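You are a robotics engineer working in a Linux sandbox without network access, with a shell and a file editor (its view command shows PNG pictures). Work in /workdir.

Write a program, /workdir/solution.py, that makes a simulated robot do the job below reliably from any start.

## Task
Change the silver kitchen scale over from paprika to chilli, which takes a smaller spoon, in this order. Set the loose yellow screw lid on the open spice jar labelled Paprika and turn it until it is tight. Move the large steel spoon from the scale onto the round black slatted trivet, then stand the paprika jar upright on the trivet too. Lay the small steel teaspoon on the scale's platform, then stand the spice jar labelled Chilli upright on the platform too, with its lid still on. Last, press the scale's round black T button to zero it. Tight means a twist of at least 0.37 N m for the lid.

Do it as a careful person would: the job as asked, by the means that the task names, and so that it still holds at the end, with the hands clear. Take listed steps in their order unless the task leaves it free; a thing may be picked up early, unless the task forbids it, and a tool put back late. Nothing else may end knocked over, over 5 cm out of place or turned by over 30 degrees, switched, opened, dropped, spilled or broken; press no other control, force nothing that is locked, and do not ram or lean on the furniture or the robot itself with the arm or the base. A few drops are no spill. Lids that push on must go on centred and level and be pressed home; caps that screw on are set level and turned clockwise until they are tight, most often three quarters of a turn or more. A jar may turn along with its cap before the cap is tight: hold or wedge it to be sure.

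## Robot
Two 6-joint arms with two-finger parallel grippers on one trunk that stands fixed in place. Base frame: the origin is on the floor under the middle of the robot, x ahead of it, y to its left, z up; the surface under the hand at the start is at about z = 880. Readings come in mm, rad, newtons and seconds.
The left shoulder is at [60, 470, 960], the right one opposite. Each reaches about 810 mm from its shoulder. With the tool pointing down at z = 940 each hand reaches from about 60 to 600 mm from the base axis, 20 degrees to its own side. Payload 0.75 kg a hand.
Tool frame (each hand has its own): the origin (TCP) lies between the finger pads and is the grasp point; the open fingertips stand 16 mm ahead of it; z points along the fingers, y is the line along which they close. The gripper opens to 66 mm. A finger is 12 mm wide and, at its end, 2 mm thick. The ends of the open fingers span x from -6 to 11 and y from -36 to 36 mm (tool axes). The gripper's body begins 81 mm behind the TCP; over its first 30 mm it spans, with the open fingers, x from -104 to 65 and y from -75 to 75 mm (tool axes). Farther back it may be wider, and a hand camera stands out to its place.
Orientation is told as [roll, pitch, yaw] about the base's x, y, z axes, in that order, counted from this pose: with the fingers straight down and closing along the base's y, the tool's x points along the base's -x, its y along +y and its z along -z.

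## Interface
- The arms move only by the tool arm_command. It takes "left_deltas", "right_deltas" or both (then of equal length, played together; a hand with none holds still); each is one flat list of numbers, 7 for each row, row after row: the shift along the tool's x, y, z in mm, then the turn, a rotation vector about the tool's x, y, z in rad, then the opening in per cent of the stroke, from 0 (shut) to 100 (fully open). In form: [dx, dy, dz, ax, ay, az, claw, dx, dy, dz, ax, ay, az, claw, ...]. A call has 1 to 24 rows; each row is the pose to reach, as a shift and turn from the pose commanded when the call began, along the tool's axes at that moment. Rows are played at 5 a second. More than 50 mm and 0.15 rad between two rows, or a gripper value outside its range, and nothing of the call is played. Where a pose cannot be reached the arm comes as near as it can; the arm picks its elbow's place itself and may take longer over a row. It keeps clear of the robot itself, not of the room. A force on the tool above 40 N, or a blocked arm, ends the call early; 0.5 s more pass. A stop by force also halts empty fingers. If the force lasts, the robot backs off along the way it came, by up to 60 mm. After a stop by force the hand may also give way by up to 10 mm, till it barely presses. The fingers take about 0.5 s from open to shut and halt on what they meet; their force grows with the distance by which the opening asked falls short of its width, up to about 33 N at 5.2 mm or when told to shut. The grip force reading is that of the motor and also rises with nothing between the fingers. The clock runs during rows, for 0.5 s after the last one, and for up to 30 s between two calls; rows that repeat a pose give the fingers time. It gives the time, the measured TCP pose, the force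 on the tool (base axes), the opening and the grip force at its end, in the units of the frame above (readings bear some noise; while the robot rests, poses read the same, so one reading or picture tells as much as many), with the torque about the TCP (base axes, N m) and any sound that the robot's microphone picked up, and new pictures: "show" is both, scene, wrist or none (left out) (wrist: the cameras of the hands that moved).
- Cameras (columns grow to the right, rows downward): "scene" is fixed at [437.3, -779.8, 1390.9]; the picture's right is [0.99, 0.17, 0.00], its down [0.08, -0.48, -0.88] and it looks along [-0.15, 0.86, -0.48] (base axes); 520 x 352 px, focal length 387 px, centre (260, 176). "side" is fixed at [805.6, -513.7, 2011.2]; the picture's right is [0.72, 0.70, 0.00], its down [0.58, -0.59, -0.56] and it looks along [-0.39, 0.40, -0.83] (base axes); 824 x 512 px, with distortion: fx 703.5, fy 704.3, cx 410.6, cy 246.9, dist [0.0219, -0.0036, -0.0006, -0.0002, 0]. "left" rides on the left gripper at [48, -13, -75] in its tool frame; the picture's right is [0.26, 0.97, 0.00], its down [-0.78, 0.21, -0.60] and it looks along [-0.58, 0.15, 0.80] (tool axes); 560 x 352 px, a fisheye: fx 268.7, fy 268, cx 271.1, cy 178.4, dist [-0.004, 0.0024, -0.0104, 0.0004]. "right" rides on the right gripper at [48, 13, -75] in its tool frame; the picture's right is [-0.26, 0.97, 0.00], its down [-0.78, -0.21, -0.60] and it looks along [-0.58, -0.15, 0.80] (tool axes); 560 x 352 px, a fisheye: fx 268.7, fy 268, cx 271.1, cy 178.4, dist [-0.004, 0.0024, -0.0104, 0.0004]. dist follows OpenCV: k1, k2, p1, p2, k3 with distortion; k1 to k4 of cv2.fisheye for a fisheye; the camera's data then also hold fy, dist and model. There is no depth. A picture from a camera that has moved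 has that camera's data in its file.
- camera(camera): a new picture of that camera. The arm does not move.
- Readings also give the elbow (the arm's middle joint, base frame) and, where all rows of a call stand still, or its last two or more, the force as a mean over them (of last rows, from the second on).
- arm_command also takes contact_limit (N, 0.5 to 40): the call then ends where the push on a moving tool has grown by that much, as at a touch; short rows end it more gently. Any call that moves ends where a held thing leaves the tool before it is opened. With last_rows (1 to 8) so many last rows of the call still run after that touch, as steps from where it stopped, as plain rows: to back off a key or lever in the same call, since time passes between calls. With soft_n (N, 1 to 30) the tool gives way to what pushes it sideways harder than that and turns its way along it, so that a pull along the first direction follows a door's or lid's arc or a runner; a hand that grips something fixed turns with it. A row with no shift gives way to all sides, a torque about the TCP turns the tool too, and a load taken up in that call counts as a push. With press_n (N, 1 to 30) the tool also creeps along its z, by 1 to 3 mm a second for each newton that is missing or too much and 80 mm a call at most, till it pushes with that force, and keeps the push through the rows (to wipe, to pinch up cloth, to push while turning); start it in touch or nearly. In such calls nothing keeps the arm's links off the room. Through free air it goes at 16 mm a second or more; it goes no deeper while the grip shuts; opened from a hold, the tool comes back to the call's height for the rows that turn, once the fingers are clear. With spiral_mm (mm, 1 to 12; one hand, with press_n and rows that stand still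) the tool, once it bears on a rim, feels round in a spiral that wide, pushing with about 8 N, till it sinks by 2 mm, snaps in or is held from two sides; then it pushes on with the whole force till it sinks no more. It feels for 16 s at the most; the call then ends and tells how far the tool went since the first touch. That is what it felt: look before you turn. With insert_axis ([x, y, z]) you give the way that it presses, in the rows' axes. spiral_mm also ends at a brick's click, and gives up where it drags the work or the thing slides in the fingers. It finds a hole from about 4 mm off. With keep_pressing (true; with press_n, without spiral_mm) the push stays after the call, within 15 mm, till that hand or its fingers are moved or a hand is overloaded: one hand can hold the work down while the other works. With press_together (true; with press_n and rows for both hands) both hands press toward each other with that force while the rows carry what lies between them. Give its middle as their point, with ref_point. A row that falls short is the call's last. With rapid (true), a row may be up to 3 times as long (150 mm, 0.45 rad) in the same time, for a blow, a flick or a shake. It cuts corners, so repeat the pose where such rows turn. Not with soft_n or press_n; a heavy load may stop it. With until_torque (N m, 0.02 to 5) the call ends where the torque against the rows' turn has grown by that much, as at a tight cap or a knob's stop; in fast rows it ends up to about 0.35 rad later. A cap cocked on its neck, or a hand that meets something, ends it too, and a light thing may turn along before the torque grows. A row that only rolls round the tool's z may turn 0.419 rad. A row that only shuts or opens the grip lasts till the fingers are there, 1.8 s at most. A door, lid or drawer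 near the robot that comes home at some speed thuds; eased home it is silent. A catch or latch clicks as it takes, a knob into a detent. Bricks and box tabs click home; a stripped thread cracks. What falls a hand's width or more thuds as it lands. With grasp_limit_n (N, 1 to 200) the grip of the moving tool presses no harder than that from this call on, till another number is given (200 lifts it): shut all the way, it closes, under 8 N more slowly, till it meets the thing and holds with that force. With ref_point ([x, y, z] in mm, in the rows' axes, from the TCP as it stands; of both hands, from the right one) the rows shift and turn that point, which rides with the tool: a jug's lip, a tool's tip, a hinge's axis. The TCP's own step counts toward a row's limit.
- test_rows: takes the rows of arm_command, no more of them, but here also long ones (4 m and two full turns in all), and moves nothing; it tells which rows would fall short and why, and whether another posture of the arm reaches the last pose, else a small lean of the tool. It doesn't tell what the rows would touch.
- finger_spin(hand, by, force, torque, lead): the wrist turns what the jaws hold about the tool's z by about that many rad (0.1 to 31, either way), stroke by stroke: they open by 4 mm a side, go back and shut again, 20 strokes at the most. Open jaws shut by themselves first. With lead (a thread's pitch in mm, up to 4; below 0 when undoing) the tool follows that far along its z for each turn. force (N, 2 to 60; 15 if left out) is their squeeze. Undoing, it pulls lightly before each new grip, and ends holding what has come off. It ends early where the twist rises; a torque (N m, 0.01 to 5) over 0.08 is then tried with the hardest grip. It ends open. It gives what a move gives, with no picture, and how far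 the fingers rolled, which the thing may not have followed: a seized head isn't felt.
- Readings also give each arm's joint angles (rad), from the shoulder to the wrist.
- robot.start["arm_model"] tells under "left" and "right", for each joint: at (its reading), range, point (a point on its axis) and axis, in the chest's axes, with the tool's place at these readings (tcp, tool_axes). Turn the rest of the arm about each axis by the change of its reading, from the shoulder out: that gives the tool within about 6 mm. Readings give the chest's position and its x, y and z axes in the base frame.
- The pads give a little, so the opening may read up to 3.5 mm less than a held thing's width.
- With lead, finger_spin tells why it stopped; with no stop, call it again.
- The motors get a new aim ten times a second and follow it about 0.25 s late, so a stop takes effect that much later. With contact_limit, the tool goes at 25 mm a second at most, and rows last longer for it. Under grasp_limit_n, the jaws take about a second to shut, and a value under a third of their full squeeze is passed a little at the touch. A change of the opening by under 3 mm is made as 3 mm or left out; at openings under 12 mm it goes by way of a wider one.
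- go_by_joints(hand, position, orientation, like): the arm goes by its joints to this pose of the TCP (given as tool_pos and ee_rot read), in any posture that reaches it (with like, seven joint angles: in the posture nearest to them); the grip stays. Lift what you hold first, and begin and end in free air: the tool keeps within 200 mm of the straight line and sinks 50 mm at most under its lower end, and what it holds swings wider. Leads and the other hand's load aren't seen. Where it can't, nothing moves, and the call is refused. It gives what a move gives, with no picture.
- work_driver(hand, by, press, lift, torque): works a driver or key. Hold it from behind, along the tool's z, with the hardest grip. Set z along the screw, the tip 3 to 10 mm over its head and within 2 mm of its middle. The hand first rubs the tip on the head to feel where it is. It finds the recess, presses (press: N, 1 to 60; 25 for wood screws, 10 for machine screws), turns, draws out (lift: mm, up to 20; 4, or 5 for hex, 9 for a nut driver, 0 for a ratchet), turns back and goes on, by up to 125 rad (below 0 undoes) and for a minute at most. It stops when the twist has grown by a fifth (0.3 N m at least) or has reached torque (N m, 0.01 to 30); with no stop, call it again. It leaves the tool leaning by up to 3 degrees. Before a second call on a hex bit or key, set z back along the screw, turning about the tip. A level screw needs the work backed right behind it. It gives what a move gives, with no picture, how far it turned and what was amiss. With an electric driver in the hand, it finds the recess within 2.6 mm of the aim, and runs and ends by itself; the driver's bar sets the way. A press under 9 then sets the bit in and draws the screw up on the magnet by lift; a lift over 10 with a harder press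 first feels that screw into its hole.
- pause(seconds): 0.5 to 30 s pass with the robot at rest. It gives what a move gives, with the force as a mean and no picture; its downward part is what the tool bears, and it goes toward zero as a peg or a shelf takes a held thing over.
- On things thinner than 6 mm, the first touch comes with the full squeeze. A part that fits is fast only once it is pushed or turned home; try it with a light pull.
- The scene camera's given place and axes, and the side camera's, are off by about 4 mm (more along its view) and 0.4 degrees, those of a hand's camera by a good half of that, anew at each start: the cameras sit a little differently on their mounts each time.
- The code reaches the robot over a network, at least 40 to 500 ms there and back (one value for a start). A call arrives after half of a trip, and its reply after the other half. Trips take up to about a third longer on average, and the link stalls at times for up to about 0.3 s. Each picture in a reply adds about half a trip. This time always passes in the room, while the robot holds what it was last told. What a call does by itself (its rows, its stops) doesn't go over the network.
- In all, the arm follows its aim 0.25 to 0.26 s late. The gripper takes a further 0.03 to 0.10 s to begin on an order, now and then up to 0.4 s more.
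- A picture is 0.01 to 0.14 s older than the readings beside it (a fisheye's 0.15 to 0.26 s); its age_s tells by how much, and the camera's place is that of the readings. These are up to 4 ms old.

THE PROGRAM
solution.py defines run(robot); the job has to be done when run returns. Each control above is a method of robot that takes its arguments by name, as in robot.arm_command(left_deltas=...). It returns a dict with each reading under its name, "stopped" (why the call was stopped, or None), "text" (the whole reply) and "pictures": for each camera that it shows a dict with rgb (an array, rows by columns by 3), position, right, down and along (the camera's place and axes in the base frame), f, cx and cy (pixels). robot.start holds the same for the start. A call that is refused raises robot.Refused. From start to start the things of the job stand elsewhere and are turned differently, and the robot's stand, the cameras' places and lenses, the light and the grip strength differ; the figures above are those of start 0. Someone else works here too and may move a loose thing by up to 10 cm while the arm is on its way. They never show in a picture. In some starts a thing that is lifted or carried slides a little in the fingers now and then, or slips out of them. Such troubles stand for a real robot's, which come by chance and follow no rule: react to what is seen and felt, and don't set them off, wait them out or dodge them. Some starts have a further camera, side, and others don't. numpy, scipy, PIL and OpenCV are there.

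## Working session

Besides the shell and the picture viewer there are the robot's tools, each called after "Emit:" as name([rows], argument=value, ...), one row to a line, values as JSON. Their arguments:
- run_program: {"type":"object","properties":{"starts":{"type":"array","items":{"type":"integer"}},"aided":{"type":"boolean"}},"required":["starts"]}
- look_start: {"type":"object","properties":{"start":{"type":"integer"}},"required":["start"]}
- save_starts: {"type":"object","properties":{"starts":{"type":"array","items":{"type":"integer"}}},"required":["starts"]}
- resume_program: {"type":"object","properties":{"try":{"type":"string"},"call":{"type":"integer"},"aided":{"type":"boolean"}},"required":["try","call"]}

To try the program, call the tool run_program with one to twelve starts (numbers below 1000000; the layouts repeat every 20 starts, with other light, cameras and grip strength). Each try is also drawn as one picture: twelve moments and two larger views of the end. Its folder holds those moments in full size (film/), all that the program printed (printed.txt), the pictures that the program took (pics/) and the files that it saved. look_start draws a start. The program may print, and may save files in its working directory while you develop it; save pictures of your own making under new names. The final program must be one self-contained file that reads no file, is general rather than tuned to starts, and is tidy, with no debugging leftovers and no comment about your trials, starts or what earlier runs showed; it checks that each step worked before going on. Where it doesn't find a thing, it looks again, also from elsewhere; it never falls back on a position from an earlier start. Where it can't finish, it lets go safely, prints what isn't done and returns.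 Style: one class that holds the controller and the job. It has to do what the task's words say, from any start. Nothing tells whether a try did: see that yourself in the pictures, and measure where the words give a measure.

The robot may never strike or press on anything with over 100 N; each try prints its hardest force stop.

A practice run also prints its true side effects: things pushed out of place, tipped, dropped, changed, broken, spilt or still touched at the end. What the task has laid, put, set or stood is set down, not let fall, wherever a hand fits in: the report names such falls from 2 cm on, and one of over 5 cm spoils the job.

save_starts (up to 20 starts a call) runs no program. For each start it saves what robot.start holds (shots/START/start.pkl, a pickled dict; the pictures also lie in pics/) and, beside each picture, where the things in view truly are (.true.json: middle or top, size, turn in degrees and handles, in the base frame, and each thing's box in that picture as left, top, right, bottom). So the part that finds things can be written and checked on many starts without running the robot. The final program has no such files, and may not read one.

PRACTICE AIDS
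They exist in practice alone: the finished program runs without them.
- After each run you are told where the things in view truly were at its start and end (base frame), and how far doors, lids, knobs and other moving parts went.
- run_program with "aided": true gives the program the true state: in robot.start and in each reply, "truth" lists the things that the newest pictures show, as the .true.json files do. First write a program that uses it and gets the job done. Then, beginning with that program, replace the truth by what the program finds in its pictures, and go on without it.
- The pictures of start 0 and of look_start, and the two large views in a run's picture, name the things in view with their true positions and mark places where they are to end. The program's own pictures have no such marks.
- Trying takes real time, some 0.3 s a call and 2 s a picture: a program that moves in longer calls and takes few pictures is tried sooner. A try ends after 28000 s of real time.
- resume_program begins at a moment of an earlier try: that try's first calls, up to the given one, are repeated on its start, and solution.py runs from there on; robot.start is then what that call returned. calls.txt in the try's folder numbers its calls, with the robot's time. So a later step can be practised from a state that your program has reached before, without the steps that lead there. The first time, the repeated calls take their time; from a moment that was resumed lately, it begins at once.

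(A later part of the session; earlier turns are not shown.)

```bash
cd /workdir; ls; cat build.sh; wc -l src/*.py; cat src/a_geom.py
```

```text
base_exp.py
build.sh
dev.py
dv.py
e3.py
e4.py
e5.py
e6.py
e7.py
ed.py
exp1.py
exp2.py
full.py
lib.py
mont.py
ms.py
old
pics
reg.py
rep.py
runs
sheet.py
shots
solution.py
src
start0
summ.py
t1.py
t10.py
t11.py
t12.py
t13.py
t14.py
t15.py
t16.py
t2.py
t20.py
t21.py
t22.py
t23.py
t24.py
t25.py
t26.py
t27.py
t28.py
t29.py
t3.py
t30.py
t31.py
t32.py
t33.py
t34.py
t35.py
t36.py
t37.py
t4.py
t40.py
t41.py
t42.py
t43.py
t44.py
t45.py
t46.py
t5.py
t6.py
t7.py
t8.py
t9.py
tmp
vs.py
#!/bin/bash
# build.sh experiment.py : development build
cd /workdir; cat src/[a-y]_*.py src/z_dev.py $1 > solution.py; cat src/[a-y]_*.py src/z_dev.py > lib.py; python3 -c "import solution"
  396 src/a_geom.py
  391 src/a_see.py
  140 src/a_things.py
  245 src/b_ctrl.py
  302 src/c_world.py
  233 src/d_job.py
   63 src/z_dev.py
 1770 total
import math
from types import SimpleNamespace

import cv2
import numpy as np
from scipy.linalg import block_diag
from scipy.ndimage import maximum_filter1d, median
from scipy.spatial.transform import Rotation

HANDS = ("left", "right")
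JOINTS = [0, 1, 3, 4, 5, 6]             # the readings carry a dummy third joint
UP = np.array([0.0, 0.0, 1.0])
DOWN = np.diag([-1.0, 1.0, -1.0])       # tool axes with the fingers straight down
TABLE = 880.0
DEG = math.pi / 180
REACH = 592.0                           # from the shoulder to the wrist, short of a straight elbow
CLEARANCE = 18.0                        # by which a carried thing passes over what is under it
TRAVEL = TABLE + 155                    # at this height an empty hand passes over everything

# Sizes of the things, in mm.
LID_RADIUS, LID_HEIGHT = 19.5, 18.0
JAR_RADIUS, NECK_RADIUS, JAR_HEIGHT, SPICE_LEVEL, CLOSED_HEIGHT = 21.5, 16.6, 100.0, 62.0, 103.0
SEATED_HEIGHT = 106.5                   # with the lid set on but not yet screwed down
TEASPOON = 0.74                         # its size, as a share of the large spoon's
SCALE_HALF, SCALE_TOP = np.array([110.0, 85.0]), TABLE + 18
BUTTON = (-86.0, -55.0, 3.0)            # in the scale's axes, as is the platform
PLATFORM, PLATFORM_HALF = (18.0, 0.0), np.array([70.0, 73.0])
TRIVET_RADIUS, TRIVET_TOP, SLAT_PITCH = 90.0, TABLE + 18, 20.0

# Twists on the lid, in N m: what to aim for, and the least that is tight for sure, the wrist's friction allowed for.
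FIRM_TWIST, LEAST_TWIST = 0.62, 0.5

# Torques of the shoulder and the elbow, in N m, at which they slip against their friction: rising, sinking.
SLIP_UP, SLIP_DOWN = np.array([-3.2, -1.9]), np.array([2.0, 1.8])

# The map of the counter's wood grain: corner, cell size and cell counts.
MAP_CORNER = np.array([170.0, -520.0])
MAP_CELL = 1.25
MAP_SHAPE = (380, 900)

# The visible edges of an open finger, in tool axes.
FINGER_CORNERS = np.array([[12.3, 42.0, -4.3], [8.0, 33.0, 16.0], [-2.0, 33.0, 16.0], [-12.3, 35.8, -14.3]])
# Corners of a finger as the hand's camera sees it, with y counted from its pad.
FINGER_HULL = np.array([[8, 0, 17], [-2, 0, 17], [-36, 8, -81], [0, 45, -81], [25, 28, -56], [13, 10, -4.0]])

# Spread of an arm's calibration: joint zeros, sag of shoulder, elbow and wrist,
# shift and turn of the hand, height of the base; then of one pose about it.
CALIBRATION_SPREAD = np.r_[[2.5 * DEG] * 6, [0.7 * DEG] * 3, [0.7] * 3, [0.3 * DEG] * 3, 3.0]
POSE_SPREAD = np.r_[[1.0] * 3, [0.25 * DEG] * 3]


# ---------------------------------------------------------------- geometry

def turn(vector):
    """Rotation matrix of a rotation vector."""
    return cv2.Rodrigues(np.asarray(vector, float))[0]


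def turn_vector(matrix):
    return Rotation.from_matrix(matrix).as_rotvec()


def nearest_rotation(matrix):
    u, _, v = np.linalg.svd(np.asarray(matrix, float))
    return u @ v


def unit(vector):
    return vector / np.linalg.norm(vector, axis=-1, keepdims=True)


def wrap(angle, period=2 * math.pi):
    return (angle + period / 2) % period - period / 2


def heading(angle):
    return np.stack([np.cos(angle), np.sin(angle), np.zeros_like(angle, float)], -1)


def bearing(vector):
    return np.arctan2(vector[..., 1], vector[..., 0])


def at_height(point, z):
    return np.array([point[0], point[1], z], float)


def apart(a, b):
    """Distance between two points as seen from above."""
    return math.hypot(a[0] - b[0], a[1] - b[1])


def tool_axes(stance):
    """Tool axes for stances (x, y, z, yaw, lean): the fingers lean from straight down toward the heading yaw."""
    ahead, aside, lean = heading(stance[..., 3]), heading(stance[..., 3] + math.pi / 2), stance[..., 4:]
    return np.stack([-ahead * np.cos(lean) - UP * np.sin(lean), aside, ahead * np.sin(lean) - UP * np.cos(lean)], -1)


def shifted(stance, shift):
    return stance + np.r_[shift, 0, 0]


def between(stances, stride):
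    """Stances along straight legs through the given ones, at most `stride` mm and 0.1 rad apart."""
    legs = []
    for a, b in zip(stances, stances[1:]):
        count = math.ceil(max(np.linalg.norm(b[:3] - a[:3]) / stride, np.linalg.norm(b[3:] - a[3:]) / 0.1, 1))
        legs.append(np.linspace(a, b, count + 1)[1:])
    return np.vstack(legs)


def angle_about(axis, a, b):
    cross = (axis[0] * (a[1] * b[2] - a[2] * b[1]) + axis[1] * (a[2] * b[0] - a[0] * b[2])
             + axis[2] * (a[0] * b[1] - a[1] * b[0]))
    return math.atan2(cross, a @ b - (a @ axis) * (b @ axis))


# -------------------------------------------------------------- kinematics

def make_arm(start, hand):
    model = start["arm_model"][hand]
    chest, origin = np.array(start["chest axes"], float).T, np.array(start["chest position"], float)
    picture = start["pictures"][hand]
    axes = Rotation.from_euler("xyz", start[hand + "_ee_rot"]).as_matrix() @ DOWN
    camera = nearest_rotation(np.array([picture[k] for k in ("right", "down", "along")]).T)
    return SimpleNamespace(
        hand=hand, at=np.array(model["at"])[JOINTS], range=np.array(model["range"])[JOINTS],
        point=np.array(model["point"])[JOINTS] @ chest.T + origin,
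        axis=unit(np.array(model["axis"])[JOINTS] @ chest.T),
        tcp=chest @ model["tcp"] + origin, axes=nearest_rotation(chest @ np.array(model["tool_axes"]).T),
        camera_place=axes.T @ (picture["position"] - np.array(start[hand + "_tool_pos"])),
        camera_axes=axes.T @ camera, calibration=np.zeros(len(CALIBRATION_SPREAD)),
        residue=np.zeros(6), claw=100.0, held=None, load=None, aim=None, ways=np.zeros(6), adrift=True,
        twist=0.0, parked=False, steadying=False)


def chain(arm, q):
    """Nominal tool place and axes at the joint angles q, and each joint's point and axis."""
    rotation, shift, points, axes = np.eye(3), np.zeros(3), [], []
    for point, axis, angle in zip(arm.point, arm.axis, q - arm.at):
        points.append(rotation @ point + shift)
        axes.append(rotation @ axis)
        rotation = rotation @ turn(axis * angle)
        shift = points[-1] - rotation @ point
    return rotation @ arm.tcp + shift, rotation @ arm.axes, np.array(points), np.array(axes)


def unchain(arm, place, axes, near, margin=0.0):
    """Nominal joint angles nearest to `near` for a tool pose, or None if there are none."""
    whole, axis = axes @ arm.axes.T, arm.axis
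    upper, fore = arm.point[2] - arm.point[1], arm.point[4] - arm.point[2]
    wrist = place + whole @ (arm.point[4] - arm.tcp) - arm.point[1]
    lengths = np.linalg.norm(upper), np.linalg.norm(fore)
    if np.linalg.norm(wrist) > sum(lengths) - 0.5 - 100 * margin:
        return None
    waist = angle_about(axis[0], upper + fore, wrist)
    bend = angle_about(axis[2], upper, fore)
    cosine = (wrist @ wrist - upper @ upper - fore @ fore) / (2 * lengths[0] * lengths[1])
    elbow = math.copysign(math.acos(max(cosine, -1)), bend) - bend
    shoulder = angle_about(axis[1], upper + turn(axis[2] * elbow) @ fore, turn(-axis[0] * waist) @ wrist)
    rest = (turn(axis[0] * waist) @ turn(axis[1] * shoulder) @ turn(axis[2] * elbow)).T @ whole
    found = []
    for sign in (1, -1):
        pitch = sign * math.acos(np.clip(axis[3] @ rest @ axis[5], -1, 1)) - angle_about(axis[4], axis[3], axis[5])
        roll = angle_about(axis[3], turn(axis[4] * pitch) @ axis[5], rest @ axis[5])
        spin = angle_about(axis[5], axis[4], (turn(axis[3] * roll) @ turn(axis[4] * pitch)).T @ rest @ axis[4])
        q = wrap(arm.at + [waist, shoulder, elbow, roll, pitch, spin])
        if np.all(q > arm.range[:, 0] + margin) and np.all(q < arm.range[:, 1] - margin):
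            found.append(q)
    return min(found, key=lambda q: np.abs(q - near)[:5].sum(), default=None)


def dead_band(arm, q):
    """Middle and half width of the band in which the command may lead each joint without moving it."""
    place, _, points, _ = chain(arm, q)
    lever = apart((points[2] + points[4] + place) / 3, points[1])
    return (np.array([0, 0.275 - 0.00315 * lever, 0.2, 0, 0, 0]) * DEG,
            np.array([0.07, 0.55 + 0.00085 * lever, 0.27, 0.05, 0.17, 0.22]) * DEG)


def calibrated(arm, q):
    """True tool pose at the joint readings q, and how it changes with the calibration."""
    x = arm.calibration
    place, _, points, axes = chain(arm, q)
    load = np.zeros((6, 3))
    for column, (joint, middle, span) in enumerate(((1, (points[2] + points[4] + place) / 3, 400.0),
                                                    (2, (points[4] + place) / 2, 300.0), (4, place, 400.0))):
        load[joint, column] = -np.cross(axes[joint], middle - points[joint])[2] / span
    place, tool, points, axes = chain(arm, q + x[:6] + load @ x[6:9])
    joints = np.vstack([np.cross(axes, place - points).T, axes.T])
    slope = np.hstack([joints, joints @ load, block_diag(tool, tool), np.r_[UP, 0, 0, 0][:, None]])
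    return place + tool @ x[9:12] + UP * x[15], tool @ turn(x[12:15]), slope


def true_pose(arm, q, residue=None):
    place, axes, _ = calibrated(arm, q)
    residue = arm.residue if residue is None else residue
    return place + residue[:3], turn(residue[3:]) @ axes


def joints_for(arm, place, axes, near):
    """Joint readings close to `near` at which the tool truly has this pose, or None."""
    q = near
    for _ in range(4):
        nominal, true = chain(arm, q), true_pose(arm, q)
        q = unchain(arm, place - true[0] + nominal[0], nominal[1] @ true[1].T @ axes, q)
        if q is None:
            break
    return q


# ----------------------------------------------------------------- cameras

def make_view(picture, arm, q, gap):
    return SimpleNamespace(
        gap=gap,
        rgb=picture["rgb"], focal=np.array([picture["f"], picture.get("fy", picture["f"])]),
        centre=np.array([picture["cx"], picture["cy"]]), lens=[float(k) for k in picture["dist"]],
        arm=arm, q=q, residue=np.zeros(6), place=None, axes=None, tool=None)


def pose_view(view):
    """Place a view's camera by its arm's calibration and the view's own residue."""
    view.tool = place, axes = true_pose(view.arm, view.q, view.residue)
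    view.place, view.axes = place + axes @ view.arm.camera_place, axes @ view.arm.camera_axes


def lens_factor(view, angle):
    k, square = view.lens, angle * angle
    return 1 + square * (k[0] + square * (k[1] + square * (k[2] + square * k[3])))


def project(view, points):
    """Pixels at which the fisheye shows these points."""
    local = (points - view.place) @ view.axes
    radius = np.hypot(local[..., 0], local[..., 1]) + 1e-9
    angle = np.minimum(np.arctan2(radius, local[..., 2]), 1.4)
    return local[..., :2] * (angle * lens_factor(view, angle) / radius)[..., None] * view.focal + view.centre


def on_plane(view, z):
    """For each pixel, where it looks at the plane at height z."""
    flat = (np.indices(view.rgb.shape[:2])[::-1].transpose(1, 2, 0) - view.centre) / view.focal
    angle = radius = np.linalg.norm(flat, axis=-1, keepdims=True) + 1e-9
    for _ in range(2):
        angle = radius / lens_factor(view, angle)
    ways = np.concatenate([flat * np.sin(angle) / radius, np.cos(angle)], -1) @ view.axes.T
    return view.place + ways * (z - view.place[2]) / np.minimum(ways[..., 2:], -0.01)


def sample(image, pixels, outside=0, smooth=cv2.INTER_LINEAR):
    return cv2.remap(image, pixels.astype(np.float32), None, smooth, borderValue=[outside] * 4)


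def plane_grid(corner, shape, cell, z):
    x, y = (corner[k] + cell * np.arange(shape[k]) for k in (0, 1))
    return np.stack(np.broadcast_arrays(x[:, None], y[None, :], float(z)), -1)


def blur(image, sigma):
    return cv2.GaussianBlur(image, (0, 0), sigma)


def masked_blur(image, mask, sigma):
    return blur(image * mask, sigma) / (blur(mask, sigma) + 1e-4)


def shrink(mask, size):
    return cv2.erode(mask.astype(np.uint8), np.ones((size, size)), borderValue=0) > 0


def grow(mask, size):
    return cv2.dilate(mask.astype(np.uint8), np.ones((size, size))) > 0


def read_colours(view):
    """Log brightness, and the two log colour ratios taken relative to the counter's wood."""
    log = np.log(blur(view.rgb.astype(np.float32), 0.7) + 4)
    red, warm, light = log[..., 0] - log[..., 1], log[..., 1] - log[..., 2], log[..., 1]
    likely = (red > 0.15) & (red < 0.7) & (warm > 0.3) & (warm < 1.5) & (log[..., 0] > 4.2)
    usual = [np.median(c[likely]) for c in (red, warm, light)] if likely.sum() > 500 else [0.4, 0.8, 4.9]
    view.red, view.warm, view.light, view.usual = red - usual[0], warm - usual[1], light - usual[2], usual
    wood = (abs(view.red) < 0.12) & (abs(view.warm) < 0.3) & (abs(view.light) < 0.55)
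    view.wood = cv2.morphologyEx(wood.astype(np.uint8), cv2.MORPH_CLOSE, np.ones((3, 3))) > 0


# ----------------------------------------------------------- the grain map

def grain_of(view):
    """A view's wood grain laid out on the map's cells, with a weight for each cell."""
    grid = plane_grid(MAP_CORNER, MAP_SHAPE, MAP_CELL, TABLE)
    pixels = project(view, grid)
    pixel_size = ((grid - view.place) ** 2).sum(-1) / max(view.place[2] - TABLE, 1) / view.focal[0]
    mask = ((sample(shrink(view.wood, 5).astype(np.float32), pixels) > 0.99) & (pixel_size < 3.2)).astype(np.float32)
    light = np.log(view.rgb[..., :2].astype(np.float32).sum(-1) + 10)
    flat = np.where(pixel_size < 0.7, sample(blur(light, 1.0), pixels), sample(light, pixels, smooth=cv2.INTER_CUBIC))
    band = masked_blur(flat, mask, 0.9) - masked_blur(flat, mask, 3.5)
    band = np.clip(band / np.sqrt(masked_blur(band * band, mask, 8) + 1e-5), -2.5, 2.5) * mask
    return band, (mask / np.maximum(pixel_size, 1.0) ** 3).astype(np.float32)


def match_grain(first, second, reach, step, half=15):
    """Points of one grain picture and where the other shows them, within `reach` cells."""
    size = 2 * half + 1
    cover = [cv2.blur((weight > 0).astype(np.float32), (size, size)) for _, weight in (first, second)]
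    padded, pairs = np.pad(second[0], reach + half), []
    for i in range(half, MAP_SHAPE[0] - half, step):
        for j in range(half, MAP_SHAPE[1] - half, step):
            if cover[0][i, j] < 0.6 or cover[1][i, j] < 0.5:
                continue
            patch = first[0][i - half:i + half + 1, j - half:j + half + 1]
            window = padded[i:i + size + 2 * reach, j:j + size + 2 * reach]
            score = cv2.matchTemplate(window, patch, cv2.TM_CCORR) / ((patch * patch).sum() + 1e-3)
            a, b = np.unravel_index(score.argmax(), score.shape)
            if min(a, b) < 1 or max(a, b) >= 2 * reach or score[a, b] < 0.35:
                continue
            s = score[a - 1:a + 2, b - 1:b + 2]
            mixed = (s[2, 2] + s[0, 0] - s[0, 2] - s[2, 0]) / 4
            curve = -np.array([[s[2, 1] + s[0, 1] - 2 * s[1, 1], mixed], [mixed, s[1, 2] + s[1, 0] - 2 * s[1, 1]]])
            if np.linalg.det(curve) > 1e-5:
                fine = np.clip(np.linalg.solve(curve, [s[2, 1] - s[0, 1], s[1, 2] - s[1, 0]]) / 2, -1, 1)
                pairs.append([[i, j], [i + a - reach + fine[0], j + b - reach + fine[1]]])
    flat = np.reshape(pairs, (-1, 2, 2)) * MAP_CELL + MAP_CORNER
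    points = np.concatenate([flat, np.full((len(flat), 2, 1), TABLE)], -1)
    return points[:, 0], points[:, 1]


def sight_lines(view, points):
    return unit((points - view.place) @ view.axes)


def on_counter(view, lines):
    """Where sight lines meet the counter, and how that changes with the tool's pose."""
    ways = lines @ view.axes.T
    points = view.place + ways * ((TABLE - view.place[2]) / ways[:, 2])[:, None]
    slide = np.eye(3)[:2] - (ways[:, :2] / ways[:, 2:])[:, :, None] * UP
    return points[:, :2], np.concatenate([slide, np.cross((points - view.tool[0])[:, None], slide)], -1)


# ------------------------------------------------------------ fitting outlines

def find_steps(image, pixels, normals, reach):
    """Along each normal, the offset and size of the image's steepest fall within `reach` pixels."""
    offsets = np.arange(-reach - 1, reach + 1.01, 0.5)
    profile = sample(image, pixels[:, None] + normals[:, None] * offsets[:, None], np.nan)
    fall = np.nan_to_num(profile[:, :-2] - profile[:, 2:])
    best = fall[:, 1:-1].argmax(1) + 1
    before, peak, after = (fall[np.arange(len(fall)), best + k] for k in (-1, 0, 1))
    fine = np.clip((before - after) / np.minimum(before - 2 * peak + after, -1e-6) / 2, -0.5, 0.5)
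    size = np.where((peak >= before) & (peak >= after), peak, 0)
    return offsets[best + 1] + 0.5 * fine, np.where(np.isnan(profile).any(1), -1, size)


def fit_outline(outline, guess, spread, images, reaches, least_step):
    """Fit the parameters of an outline to the edges in some pictures.

    outline(parameters) gives, for each picture, the outline's pixels and pixels just outside
    them; the pictures are brighter inside. Gives the parameters and the share of points that fit.
    """
    guess, spread = np.array(guess, float), np.array(spread, float)
    x = guess.copy()
    for reach in reaches:
        drawn = outline(x)
        normals = [unit(outside - pixels) for pixels, outside in drawn]
        found = [find_steps(image, pixels, n, reach) for image, (pixels, _), n in zip(images, drawn, normals)]
        miss, step = (np.concatenate(part) for part in zip(*found))
        slope = np.array([np.concatenate([((moved[0] - base[0]) * n).sum(1)
                                          for moved, base, n in zip(outline(x + nudge), drawn, normals)])
                          for nudge in np.diag(spread * 0.01)]).T * 100
        change = np.zeros(len(x))
        for tolerance in (max(reach / 2, 0.7), max(reach / 4, 0.7), max(reach / 8, 0.7)):
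            weight = (step > least_step) / (1 + ((miss - slope @ change) / tolerance) ** 2) ** 2 / tolerance ** 2
            change = np.linalg.solve(slope.T @ (slope * weight[:, None]) + np.eye(len(x)),
                                     slope.T @ (miss * weight) + (guess - x) / spread)
        x = x + change * spread
    fitting = (step > least_step) & (abs(miss - slope @ change) < 1.2)
    return x, float(fitting.sum() / max((step >= 0).sum(), 0.7 * len(step)))


def fit_mount(views):
    """The hand camera's place on the tool, from the open fingers' edges in its pictures."""
    probe = SimpleNamespace(**vars(views[0]))
    probe.axes, along = probe.arm.camera_axes, np.linspace(0.15, 0.85, 14)[:, None]

    def outline(place):
        probe.place, pixels, outside = place, [], []
        for side in (1, -1):
            corners = project(probe, FINGER_CORNERS * [1, side, 1])
            for first, second in zip(corners, corners[1:]):
                normal = unit(second - first)[::-1] * [1, -1]
                pixels.append(first + along * (second - first))
                outside.append(pixels[-1] + normal * np.sign(normal @ (first - corners.mean(0))))
        return [(np.vstack(pixels), np.vstack(outside))]

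    image = np.median([np.sqrt(blur(view.rgb[..., 0].astype(np.float32), 0.5)) for view in views], axis=0)
    return fit_outline(outline, probe.arm.camera_place, [2.5] * 3, [-image], (14, 10, 6, 3, 2, 2), 0.5)
```

```bash
cd /workdir; cat src/a_things.py src/b_ctrl.py
```

```text
# ------------------------------------------------- things and the room between

def make_thing(name, kind, size=1.0):
    """A thing of the job. Its place is the middle of its foot; of the counter, scale and trivet, of the top.

    In its own axes, `blocks` are upright blocks (offset, half length, half width, rounding, top) that
    enclose it, `skin` are points on it, `hold` is where it is gripped and `pad` the tool's point for that.
    """
    thing = SimpleNamespace(name=name, kind=kind, size=size, place=None, yaw=0.0, claw=100.0, lost=False, faint=False)
    if kind == "counter":
        thing.blocks = [(1000, 1000, 2000, 0, 0)]
    elif kind == "scale":
        thing.blocks = [(0, *(SCALE_HALF - 15), 15, 0)]
    elif kind == "trivet":
        thing.blocks = [(0, 0, 0, TRIVET_RADIUS, 0)]
    elif kind == "spoon":
        u = np.r_[np.linspace(-94, 30, 9), 42, 62, 82, 93]
        half, height = spoon_shape(u)
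        thing.skin = size * np.vstack([np.c_[u, side * half, z] for side in (1, -1) for z in (0 * u, height + 3)])
        thing.blocks = [size * np.array(block) for block in ((-28, 61, 0, 6, 17), (62, 13, 0, 20, 18))]
        thing.hold, thing.pad, thing.width, thing.claw = (-22 * size, 0, 1.2), (3, 0, 16), (3.0, 14.0), 55.0
    else:
        radius = LID_RADIUS if kind == "lid" else JAR_RADIUS
        thing.skin = np.vstack([ring(UP * z, radius, 12) for z in np.linspace(0, size, 2 if kind == "lid" else 5)])
        thing.blocks = [(0, 0, 0, radius, size)]
        thing.hold, thing.pad = ((0, 0, 12), (2, 0, 9)) if kind == "lid" else ((0, 0, 62), (2, 0, 6))
        thing.width = (2 * radius - 5, 2 * radius + 3)
    return thing


def remake(thing, kind, size):
    vars(thing).update(vars(make_thing(thing.name, kind, size)), place=thing.place)


def moved(thing, place, yaw, slack):
    """Whether a pose is more than `slack` mm from a thing's, or for a spoon, at an angle to it."""
    return np.linalg.norm(place - thing.place) > slack or thing.kind == "spoon" and abs(wrap(yaw - thing.yaw)) > 0.2


def block_distances(points, thing):
    """For each of a thing's blocks, how far points are beside it and how far above it."""
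    offsets = points - thing.place
    u, v = offsets @ heading(thing.yaw), offsets @ heading(thing.yaw + math.pi / 2)
    for middle, length, width, rounding, top in thing.blocks:
        du, dv = abs(u - middle) - length, abs(v) - width
        aside = np.hypot(np.maximum(du, 0), np.maximum(dv, 0)) + np.minimum(np.maximum(du, dv), 0) - rounding
        yield aside, offsets[..., 2] - top


def beside(points, thing):
    """How far points are outside a thing's outline, as seen from above."""
    return np.min([aside for aside, _ in block_distances(points, thing)], axis=0)


def room(points, things, level):
    """For each set of points, their least distance from the things that rise above a level."""
    least = np.full(points.shape[:-2], 100.0)
    for thing in things:
        if thing.place[2] + max(block[4] for block in thing.blocks) > level + 1:
            for aside, above in block_distances(points, thing):
                least = np.minimum(least, np.maximum(aside, above).min(-1))
    return least


def lift_needed(points, things, margin):
    """For each set of points, how far it has to rise to pass over the things that are within a margin of it."""
    return np.max([np.where(aside < margin, CLEARANCE - above, -100).max(-1)
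                   for thing in things for aside, above in block_distances(points, thing)], axis=0)


def hand_points(gap):
    """Points on the fingers, the gripper's body, its cameras and the wrist, in tool axes."""
    z = np.array([16, 6, -4, -20, -38, -56, -70.0])
    front, back, thick = (np.interp(-z, [-16, 4, 56, 81], ends) for ends in ([-3, -9, -26, -36], [9, 13, 25, 25], [2, 9, 30, 42]))
    parts = [np.c_[x, side * (gap / 2 + y), z] for x in (front, back) for y in (0 * z, thick) for side in (1, -1)]
    for xs, ys, z in (((-36, -3, 30), np.linspace(-75, 75, 7), -81), ((-104, -82, -60), (-24, 0, 24), -81),
                      ((48, 65), (-30, 0, 30), -68), ((-50, 0, 50), (-45, 0, 45), -150), ((-45, 45), (-45, 45), -230)):
        parts.append([(x, y, z) for x in xs for y in ys])
    return np.vstack(parts)


def carried(stances, points):
    """Where points given in tool axes are at each stance."""
    return stances[..., None, :3] + points @ np.swapaxes(tool_axes(stances), -1, -2)


def gripping(thing, place, thing_yaw, yaw, lean):
    """The stances that grip a thing at a place, for arrays of its headings and the hand's yaws and leans."""
    thing_yaw, yaw, lean = np.broadcast_arrays(thing_yaw, yaw, lean)
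    stance = np.stack([0 * yaw, 0 * yaw, 6 * abs(np.sin(lean)) * (thing.kind == "spoon"), yaw, lean], -1)
    stance[..., :3] += in_axes(place, thing_yaw, *thing.hold) - tool_axes(stance) @ thing.pad
    return stance


def wrist_offset(arm, stances):
    return stances[..., :3] - 200 * tool_axes(stances)[..., 2] - arm.point[1]


def wrist_turn(arm, stances):
    """How far the hand is turned from the arm's own heading."""
    return wrap(stances[..., 3] - bearing(wrist_offset(arm, stances)))


def unwound(arm, stance):
    """The stance with its yaw counted the way that the wrist turns to it."""
    return np.r_[stance[:3], bearing(wrist_offset(arm, stance)) + wrist_turn(arm, stance), stance[4]]


def within_reach(arm, stances, slack=0.0):
    """Which stances the arm takes with ease; `slack` allows so many more mm of stretch and degrees of wrist."""
    span, turned = np.linalg.norm(wrist_offset(arm, stances), axis=-1), wrist_turn(arm, stances)
    return ((span > 190 - slack) & (span < REACH + slack) & (abs(turned) < (155 + slack) * DEG)
            & (stances[..., 4] * np.cos(turned) > -(16 + slack / 3) * DEG))


def drawn_back(stances, distance):
    """The stances drawn back along the fingers."""
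    stances = stances.copy()
    stances[..., :3] -= tool_axes(stances)[..., 2] * distance
    return stances


def hovering(arm, stances, behind=0.0):
    """Where a hand starts down to these stances; from a little behind that its camera sees more."""
    z = np.maximum(stances[..., 2:3] + 100, TRAVEL)
    stances = drawn_back(stances, (z - stances[..., 2:3]) / np.cos(stances[..., 4:]))
    stances[..., :3] -= behind * heading(stances[..., 3])
    return raised(arm, stances, z[..., 0])


def raised(arm, stances, z):
    """The stances taken to a height, and drawn toward the shoulder where that would be out of reach."""
    stances = stances.copy()
    stances[..., 2] = z
    offset = wrist_offset(arm, stances)
    most = np.sqrt((REACH - 3) ** 2 - offset[..., 2:] ** 2)
    stances[..., :2] -= unit(offset[..., :2]) * np.maximum(np.linalg.norm(offset[..., :2], axis=-1, keepdims=True) - most, 0)
    return stances


class ScaleChangeover:
    """The controller of both arms and the job they do."""

    def __init__(self, robot):
        self.robot = robot
        self.now = robot.start
        self.arms = {hand: make_arm(robot.start, hand) for hand in HANDS}
        self.certainty = np.diag(np.tile(CALIBRATION_SPREAD, 2) ** -2.0)
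        self.grain_sum = np.zeros(MAP_SHAPE, np.float32)
        self.grain_weight = np.zeros(MAP_SHAPE, np.float32)
        self.turned, self.setbacks = 0.0, 0
        for arm in self.arms.values():
            self.lose_aim(arm)
        self.things = [make_thing(*made) for made in (
            ("counter", "counter"), ("back of the counter", "counter"), ("scale", "scale"), ("trivet", "trivet"),
            ("lid", "lid", LID_HEIGHT), ("chilli jar", "jar", CLOSED_HEIGHT), ("paprika jar", "open jar", JAR_HEIGHT),
            ("large spoon", "spoon"), ("teaspoon", "spoon", TEASPOON))]
        (self.counter, self.clutter, self.scale, self.trivet,
         self.lid, self.chilli, self.paprika, self.spoon, self.teaspoon) = self.things

    # ------------------------------------------------------------ moving

    def call(self, control, **arguments):
        self.now = getattr(self.robot, control)(**arguments)
        return self.now

    def joints(self, arm):
        """Joint readings, refined by the tool's reading, which is finer."""
        q = np.array(self.now[arm.hand + "_joint angles"])[JOINTS]
        axes = Rotation.from_euler("xyz", self.now[arm.hand + "_ee_rot"]).as_matrix() @ DOWN
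        fine = unchain(arm, np.array(self.now[arm.hand + "_tool_pos"]), axes, q, margin=-0.003)
        return q if fine is None or np.abs(fine - q).max() > 0.01 else fine

    def pose(self, arm):
        return true_pose(arm, self.joints(arm))

    def stance(self, arm):
        place, axes = self.pose(arm)
        yaw = bearing(axes[:, 1]) - math.pi / 2
        return unwound(arm, np.r_[place, yaw, math.atan2(axes[:, 2] @ heading(yaw), -axes[2, 2])])

    def aimed_joints(self, arm):
        q = self.joints(arm)
        aimed = unchain(arm, *arm.aim, q)
        return q if aimed is None or np.abs(aimed - q).max() > 0.2 else aimed

    def lose_aim(self, arm):
        """After the robot has changed the command by itself, take it to be where the arm is."""
        arm.aim, arm.adrift = chain(arm, self.joints(arm))[:2], True

    def with_lead(self, arm, path):
        """Commands for a path of joint readings, ahead of each joint by its dead band."""
        held = self.joints(arm)
        middle, half = dead_band(arm, held)
        side, commands = np.clip((self.aimed_joints(arm) - held - middle) / half, -1, 1), []
        arm.ways = np.zeros(6)
        for q in path:
            middle, half = dead_band(arm, q)
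            moves = np.abs(q - held) > [0.03 * DEG, 0.1 * DEG, 0.08 * DEG, 0.1 * DEG, 0.1 * DEG, 0.15 * DEG]
            side, arm.ways = (np.where(moves, np.sign(q - held), old) for old in (side, arm.ways))
            held = np.where(moves, q, held)
            commands.append(held + middle + side * half)
        return commands

    def torques(self, arm):
        """The torques of the shoulder and the elbow; the force reading is reckoned from them for the wrist's middle."""
        _, _, points, axes = chain(arm, self.joints(arm))
        return np.cross(points[4] - points[1:3], axes[1:3]) @ self.now[arm.hand + "_ft_force"] / 1000

    def mend_aim(self, arm):
        """After a move through free air, put what the dead band does not explain down to the command."""
        q, aimed = self.joints(arm), self.aimed_joints(arm)
        middle, half = dead_band(arm, q)
        lead = aimed - q - middle
        side = np.where(arm.ways != 0, arm.ways, lead / half)
        side[1:3] = 1.2 * (2 * self.torques(arm) - SLIP_UP - SLIP_DOWN) / (SLIP_DOWN - SLIP_UP)
        error = lead - np.clip(side, -1, 1) * half
        arm.aim, arm.adrift = chain(arm, aimed - (1.0 if arm.adrift else 0.8) * error)[:2], False

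    def joint_path(self, arm, stances, stride):
        """Joint readings, row by row, along straight legs through some stances."""
        q, path = self.joints(arm), []
        for stance in between([self.stance(arm)] + [unwound(arm, stance) for stance in stances], stride):
            goal = joints_for(arm, stance[:3], tool_axes(stance), q)
            if goal is None or np.abs(goal - q).max() > 0.7:
                raise RuntimeError("a pose is out of the %s arm's reach" % arm.hand)
            (here, before), (there, after) = chain(arm, q)[:2], chain(arm, goal)[:2]
            count = math.ceil(max(np.linalg.norm(there - here) / 36, np.linalg.norm(turn_vector(before.T @ after)) / 0.12, 1))
            path, q = path + list(np.linspace(q, goal, count + 1)[1:]), goal
        return path

    def go(self, arm, *stances, stride=30.0, free=True):
        """Take the tool through some stances; `free` says that it touches nothing on the way."""
        self.follow(arm, self.joint_path(arm, stances, stride))
        if free:
            self.mend_aim(arm)

    def follow(self, arm, path):
        commands = self.with_lead(arm, path + path[-1:])
        arm.parked = False
        for first in range(0, len(commands), 24):
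            rows, (place, axes) = [], arm.aim
            for command in commands[first:first + 24]:
                arm.aim = chain(arm, command)[:2]
                rows += np.r_[axes.T @ (arm.aim[0] - place), turn_vector(axes.T @ arm.aim[1]), arm.claw].tolist()
            reply = self.call("arm_command", **{arm.hand + "_deltas": rows})
            if reply["stopped"] or "out of reach" in reply["text"]:
                self.lose_aim(arm)
                raise RuntimeError("the %s arm stopped short: %s" % (arm.hand, reply["stopped"] or "out of reach"))

    def settle(self, arm, stance, within=1.0, tries=4):
        """Bring the tool to a stance through free air and trim it there."""
        for _ in range(tries):
            place, axes = self.pose(arm)
            twist = turn_vector(tool_axes(stance) @ axes.T)
            if max(np.linalg.norm(stance[:3] - place), 100 * np.linalg.norm(twist)) < within:
                break
            self.go(arm, stance, stride=15.0)

    def travel(self, arm, stance):
        """Take an empty hand over everything to a stance, with the other hand out of the way."""
        for other in self.arms.values():
            if other is not arm:
                self.park(other)
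        here = self.stance(arm)
        self.go(arm, raised(arm, here, max(here[2], TRAVEL)), raised(arm, stance, max(stance[2], TRAVEL)), stance)

    def park(self, arm):
        if not arm.parked and not arm.steadying:
            here, side = self.stance(arm), 1 if arm.hand == "left" else -1
            self.go(arm, raised(arm, here, max(here[2], TRAVEL)), np.array([280, 360 * side, TABLE + 220, -0.3 * side, 0]))
            arm.parked = True

    def set_claw(self, arm, claw, force=200):
        if claw != arm.claw:
            arm.claw = claw
            self.call("arm_command", **{arm.hand + "_deltas": ([0.0] * 6 + [claw]) * 3}, grasp_limit_n=force)

    def gap(self, arm):
        return self.now[arm.hand + "_finger_gap"]

    def touch_down(self, arm, stance, push=1.1, depth=15.0):
        """Lower the tool toward a stance until a joint pushes so many N m; gives how far above the stance that is."""
        for height in np.arange(5.0 if self.stance(arm)[2] > stance[2] + 7 else 2.5, -depth, -2.5):
            self.go(arm, shifted(stance, height * UP), free=False)
            reached = self.stance(arm)[2] - stance[2]
            note('      step %.1f %.1f' % (height, reached), self.torques(arm) - SLIP_DOWN, (self.stance(arm) - stance)[:2])
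            if (self.torques(arm) - SLIP_DOWN).max() > push and reached > height + 0.5:
                break
            self.mend_aim(arm)
        return reached

    # ------------------------------------------- knowing where the hands are

    def snap(self, arm, picture=None):
        """A view from a hand's camera, placed by the arm's calibration alone."""
        picture = picture or self.robot.camera(camera=arm.hand)["pictures"][arm.hand]
        view = make_view(picture, arm, self.joints(arm), self.gap(arm))
        read_colours(view)
        read_materials(view)
        pose_view(view)
        hand_shadow(view, arm.load)
        return view

    def adjust(self, views, ties, tolerances):
        """Fit both arms' calibrations and the views' poses to grain matches.

        A tie is (view index, its sight lines, other view index, its sight lines), or has None
        and map points for the last two. Gives the matches that agree and the new certainty.
        """
        size, arms = len(CALIBRATION_SPREAD), list(self.arms.values())
        prior = block_diag(self.certainty, *[np.diag(POSE_SPREAD ** -2.0)] * len(views))
        mean = np.r_[self.anchor, np.zeros(6 * len(views))]
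        state = np.concatenate([arm.calibration for arm in arms] + [view.residue for view in views])
        for tolerance in tolerances:
            slopes = np.zeros((len(views), 6, len(state)))
            for k, view in enumerate(views):
                first = size * HANDS.index(view.arm.hand)
                slopes[k, :, first:first + size] = calibrated(view.arm, view.q)[2]
                slopes[k, :, 2 * size + 6 * k:2 * size + 6 * k + 6] = np.eye(6)
            normal, pull, agreed = prior.copy(), prior @ (mean - state), np.zeros(len(views), int)
            for a, lines, b, others in ties:
                points, slope = on_counter(views[a], lines)
                slope = slope @ slopes[a]
                if b is not None:
                    others, other_slope = on_counter(views[b], others)
                    slope = slope - other_slope @ slopes[b]
                miss = others[:, :2] - points
                distance = np.linalg.norm(miss, axis=1)
                weight = np.repeat((1 + (distance / tolerance) ** 2) ** -2.0 / max(tolerance, 0.7) ** 2, 2)
                slope = slope.reshape(-1, len(state))
                normal += slope.T @ (slope * weight[:, None])
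                pull += slope.T @ (miss.ravel() * weight)
                agreed[[a] if b is None else [a, b]] += (distance < 1.5).sum()
            state = state + np.linalg.solve(normal, pull)
            for k, arm in enumerate(arms):
                arm.calibration = state[k * size:(k + 1) * size]
            for view, residue in zip(views, state[2 * size:].reshape(-1, 6)):
                view.residue = residue
                pose_view(view)
        return agreed, np.linalg.inv(np.linalg.inv(normal)[:2 * size, :2 * size])

    def add_to_map(self, view):
        band, weight = grain_of(view)
        weight = weight * (self.grain_weight < 0.6)
        self.grain_sum += band * weight
        self.grain_weight += weight

    def build_map(self, views):
        """Tie the first views together by the grain; that also calibrates the arms."""
        for arm in self.arms.values():
            arm.camera_place = fit_mount([view for view in views if view.arm is arm])[0]
        for view in views:
            pose_view(view)
            hand_shadow(view)
        self.anchor = np.zeros(2 * len(CALIBRATION_SPREAD))
        for same_arm, reach, step, tolerances in ((True, 24, 36, (20, 10, 5, 3, 2)), (False, 24, 36, (20, 10, 5, 3, 2)),
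                                                  (False, 5, 28, (2, 1, 1, 1))):
            grains, ties = [grain_of(view) for view in views], []
            for a, first in enumerate(views):
                for b, second in enumerate(views[:a]):
                    if first.arm is second.arm or not same_arm:
                        own, other = match_grain(grains[a], grains[b], reach, step)
                        ties.append((a, sight_lines(first, own), b, sight_lines(second, other)))
            agreed, certainty = self.adjust(views, ties, tolerances)
        self.certainty, self.anchor = certainty, np.concatenate([arm.calibration for arm in self.arms.values()])
        for view, count in zip(views, agreed):
            view.agreed = count
            if count >= 30:
                self.add_to_map(view)

    def look(self, arm, picture=None):
        """A view placed by the grain map; it also corrects the arm's idea of its pose."""
        view = self.snap(arm, picture)
        known = self.grain_sum / (self.grain_weight + 1e-6), self.grain_weight
        for reach, tolerances in ((10, (8, 4, 2, 1)), (3, (1.5, 1, 1))):
            own, other = match_grain(grain_of(view), known, reach, 12 if view.place[2] < TABLE + 190 else 20)
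            agreed, certainty = self.adjust([view], [(0, sight_lines(view, own), None, other)], tolerances)
        self.certainty, self.anchor = certainty, np.concatenate([arm.calibration for arm in self.arms.values()])
        view.agreed, arm.residue = agreed[0], view.residue
        if view.agreed >= 40:
            self.add_to_map(view)
        return view
```

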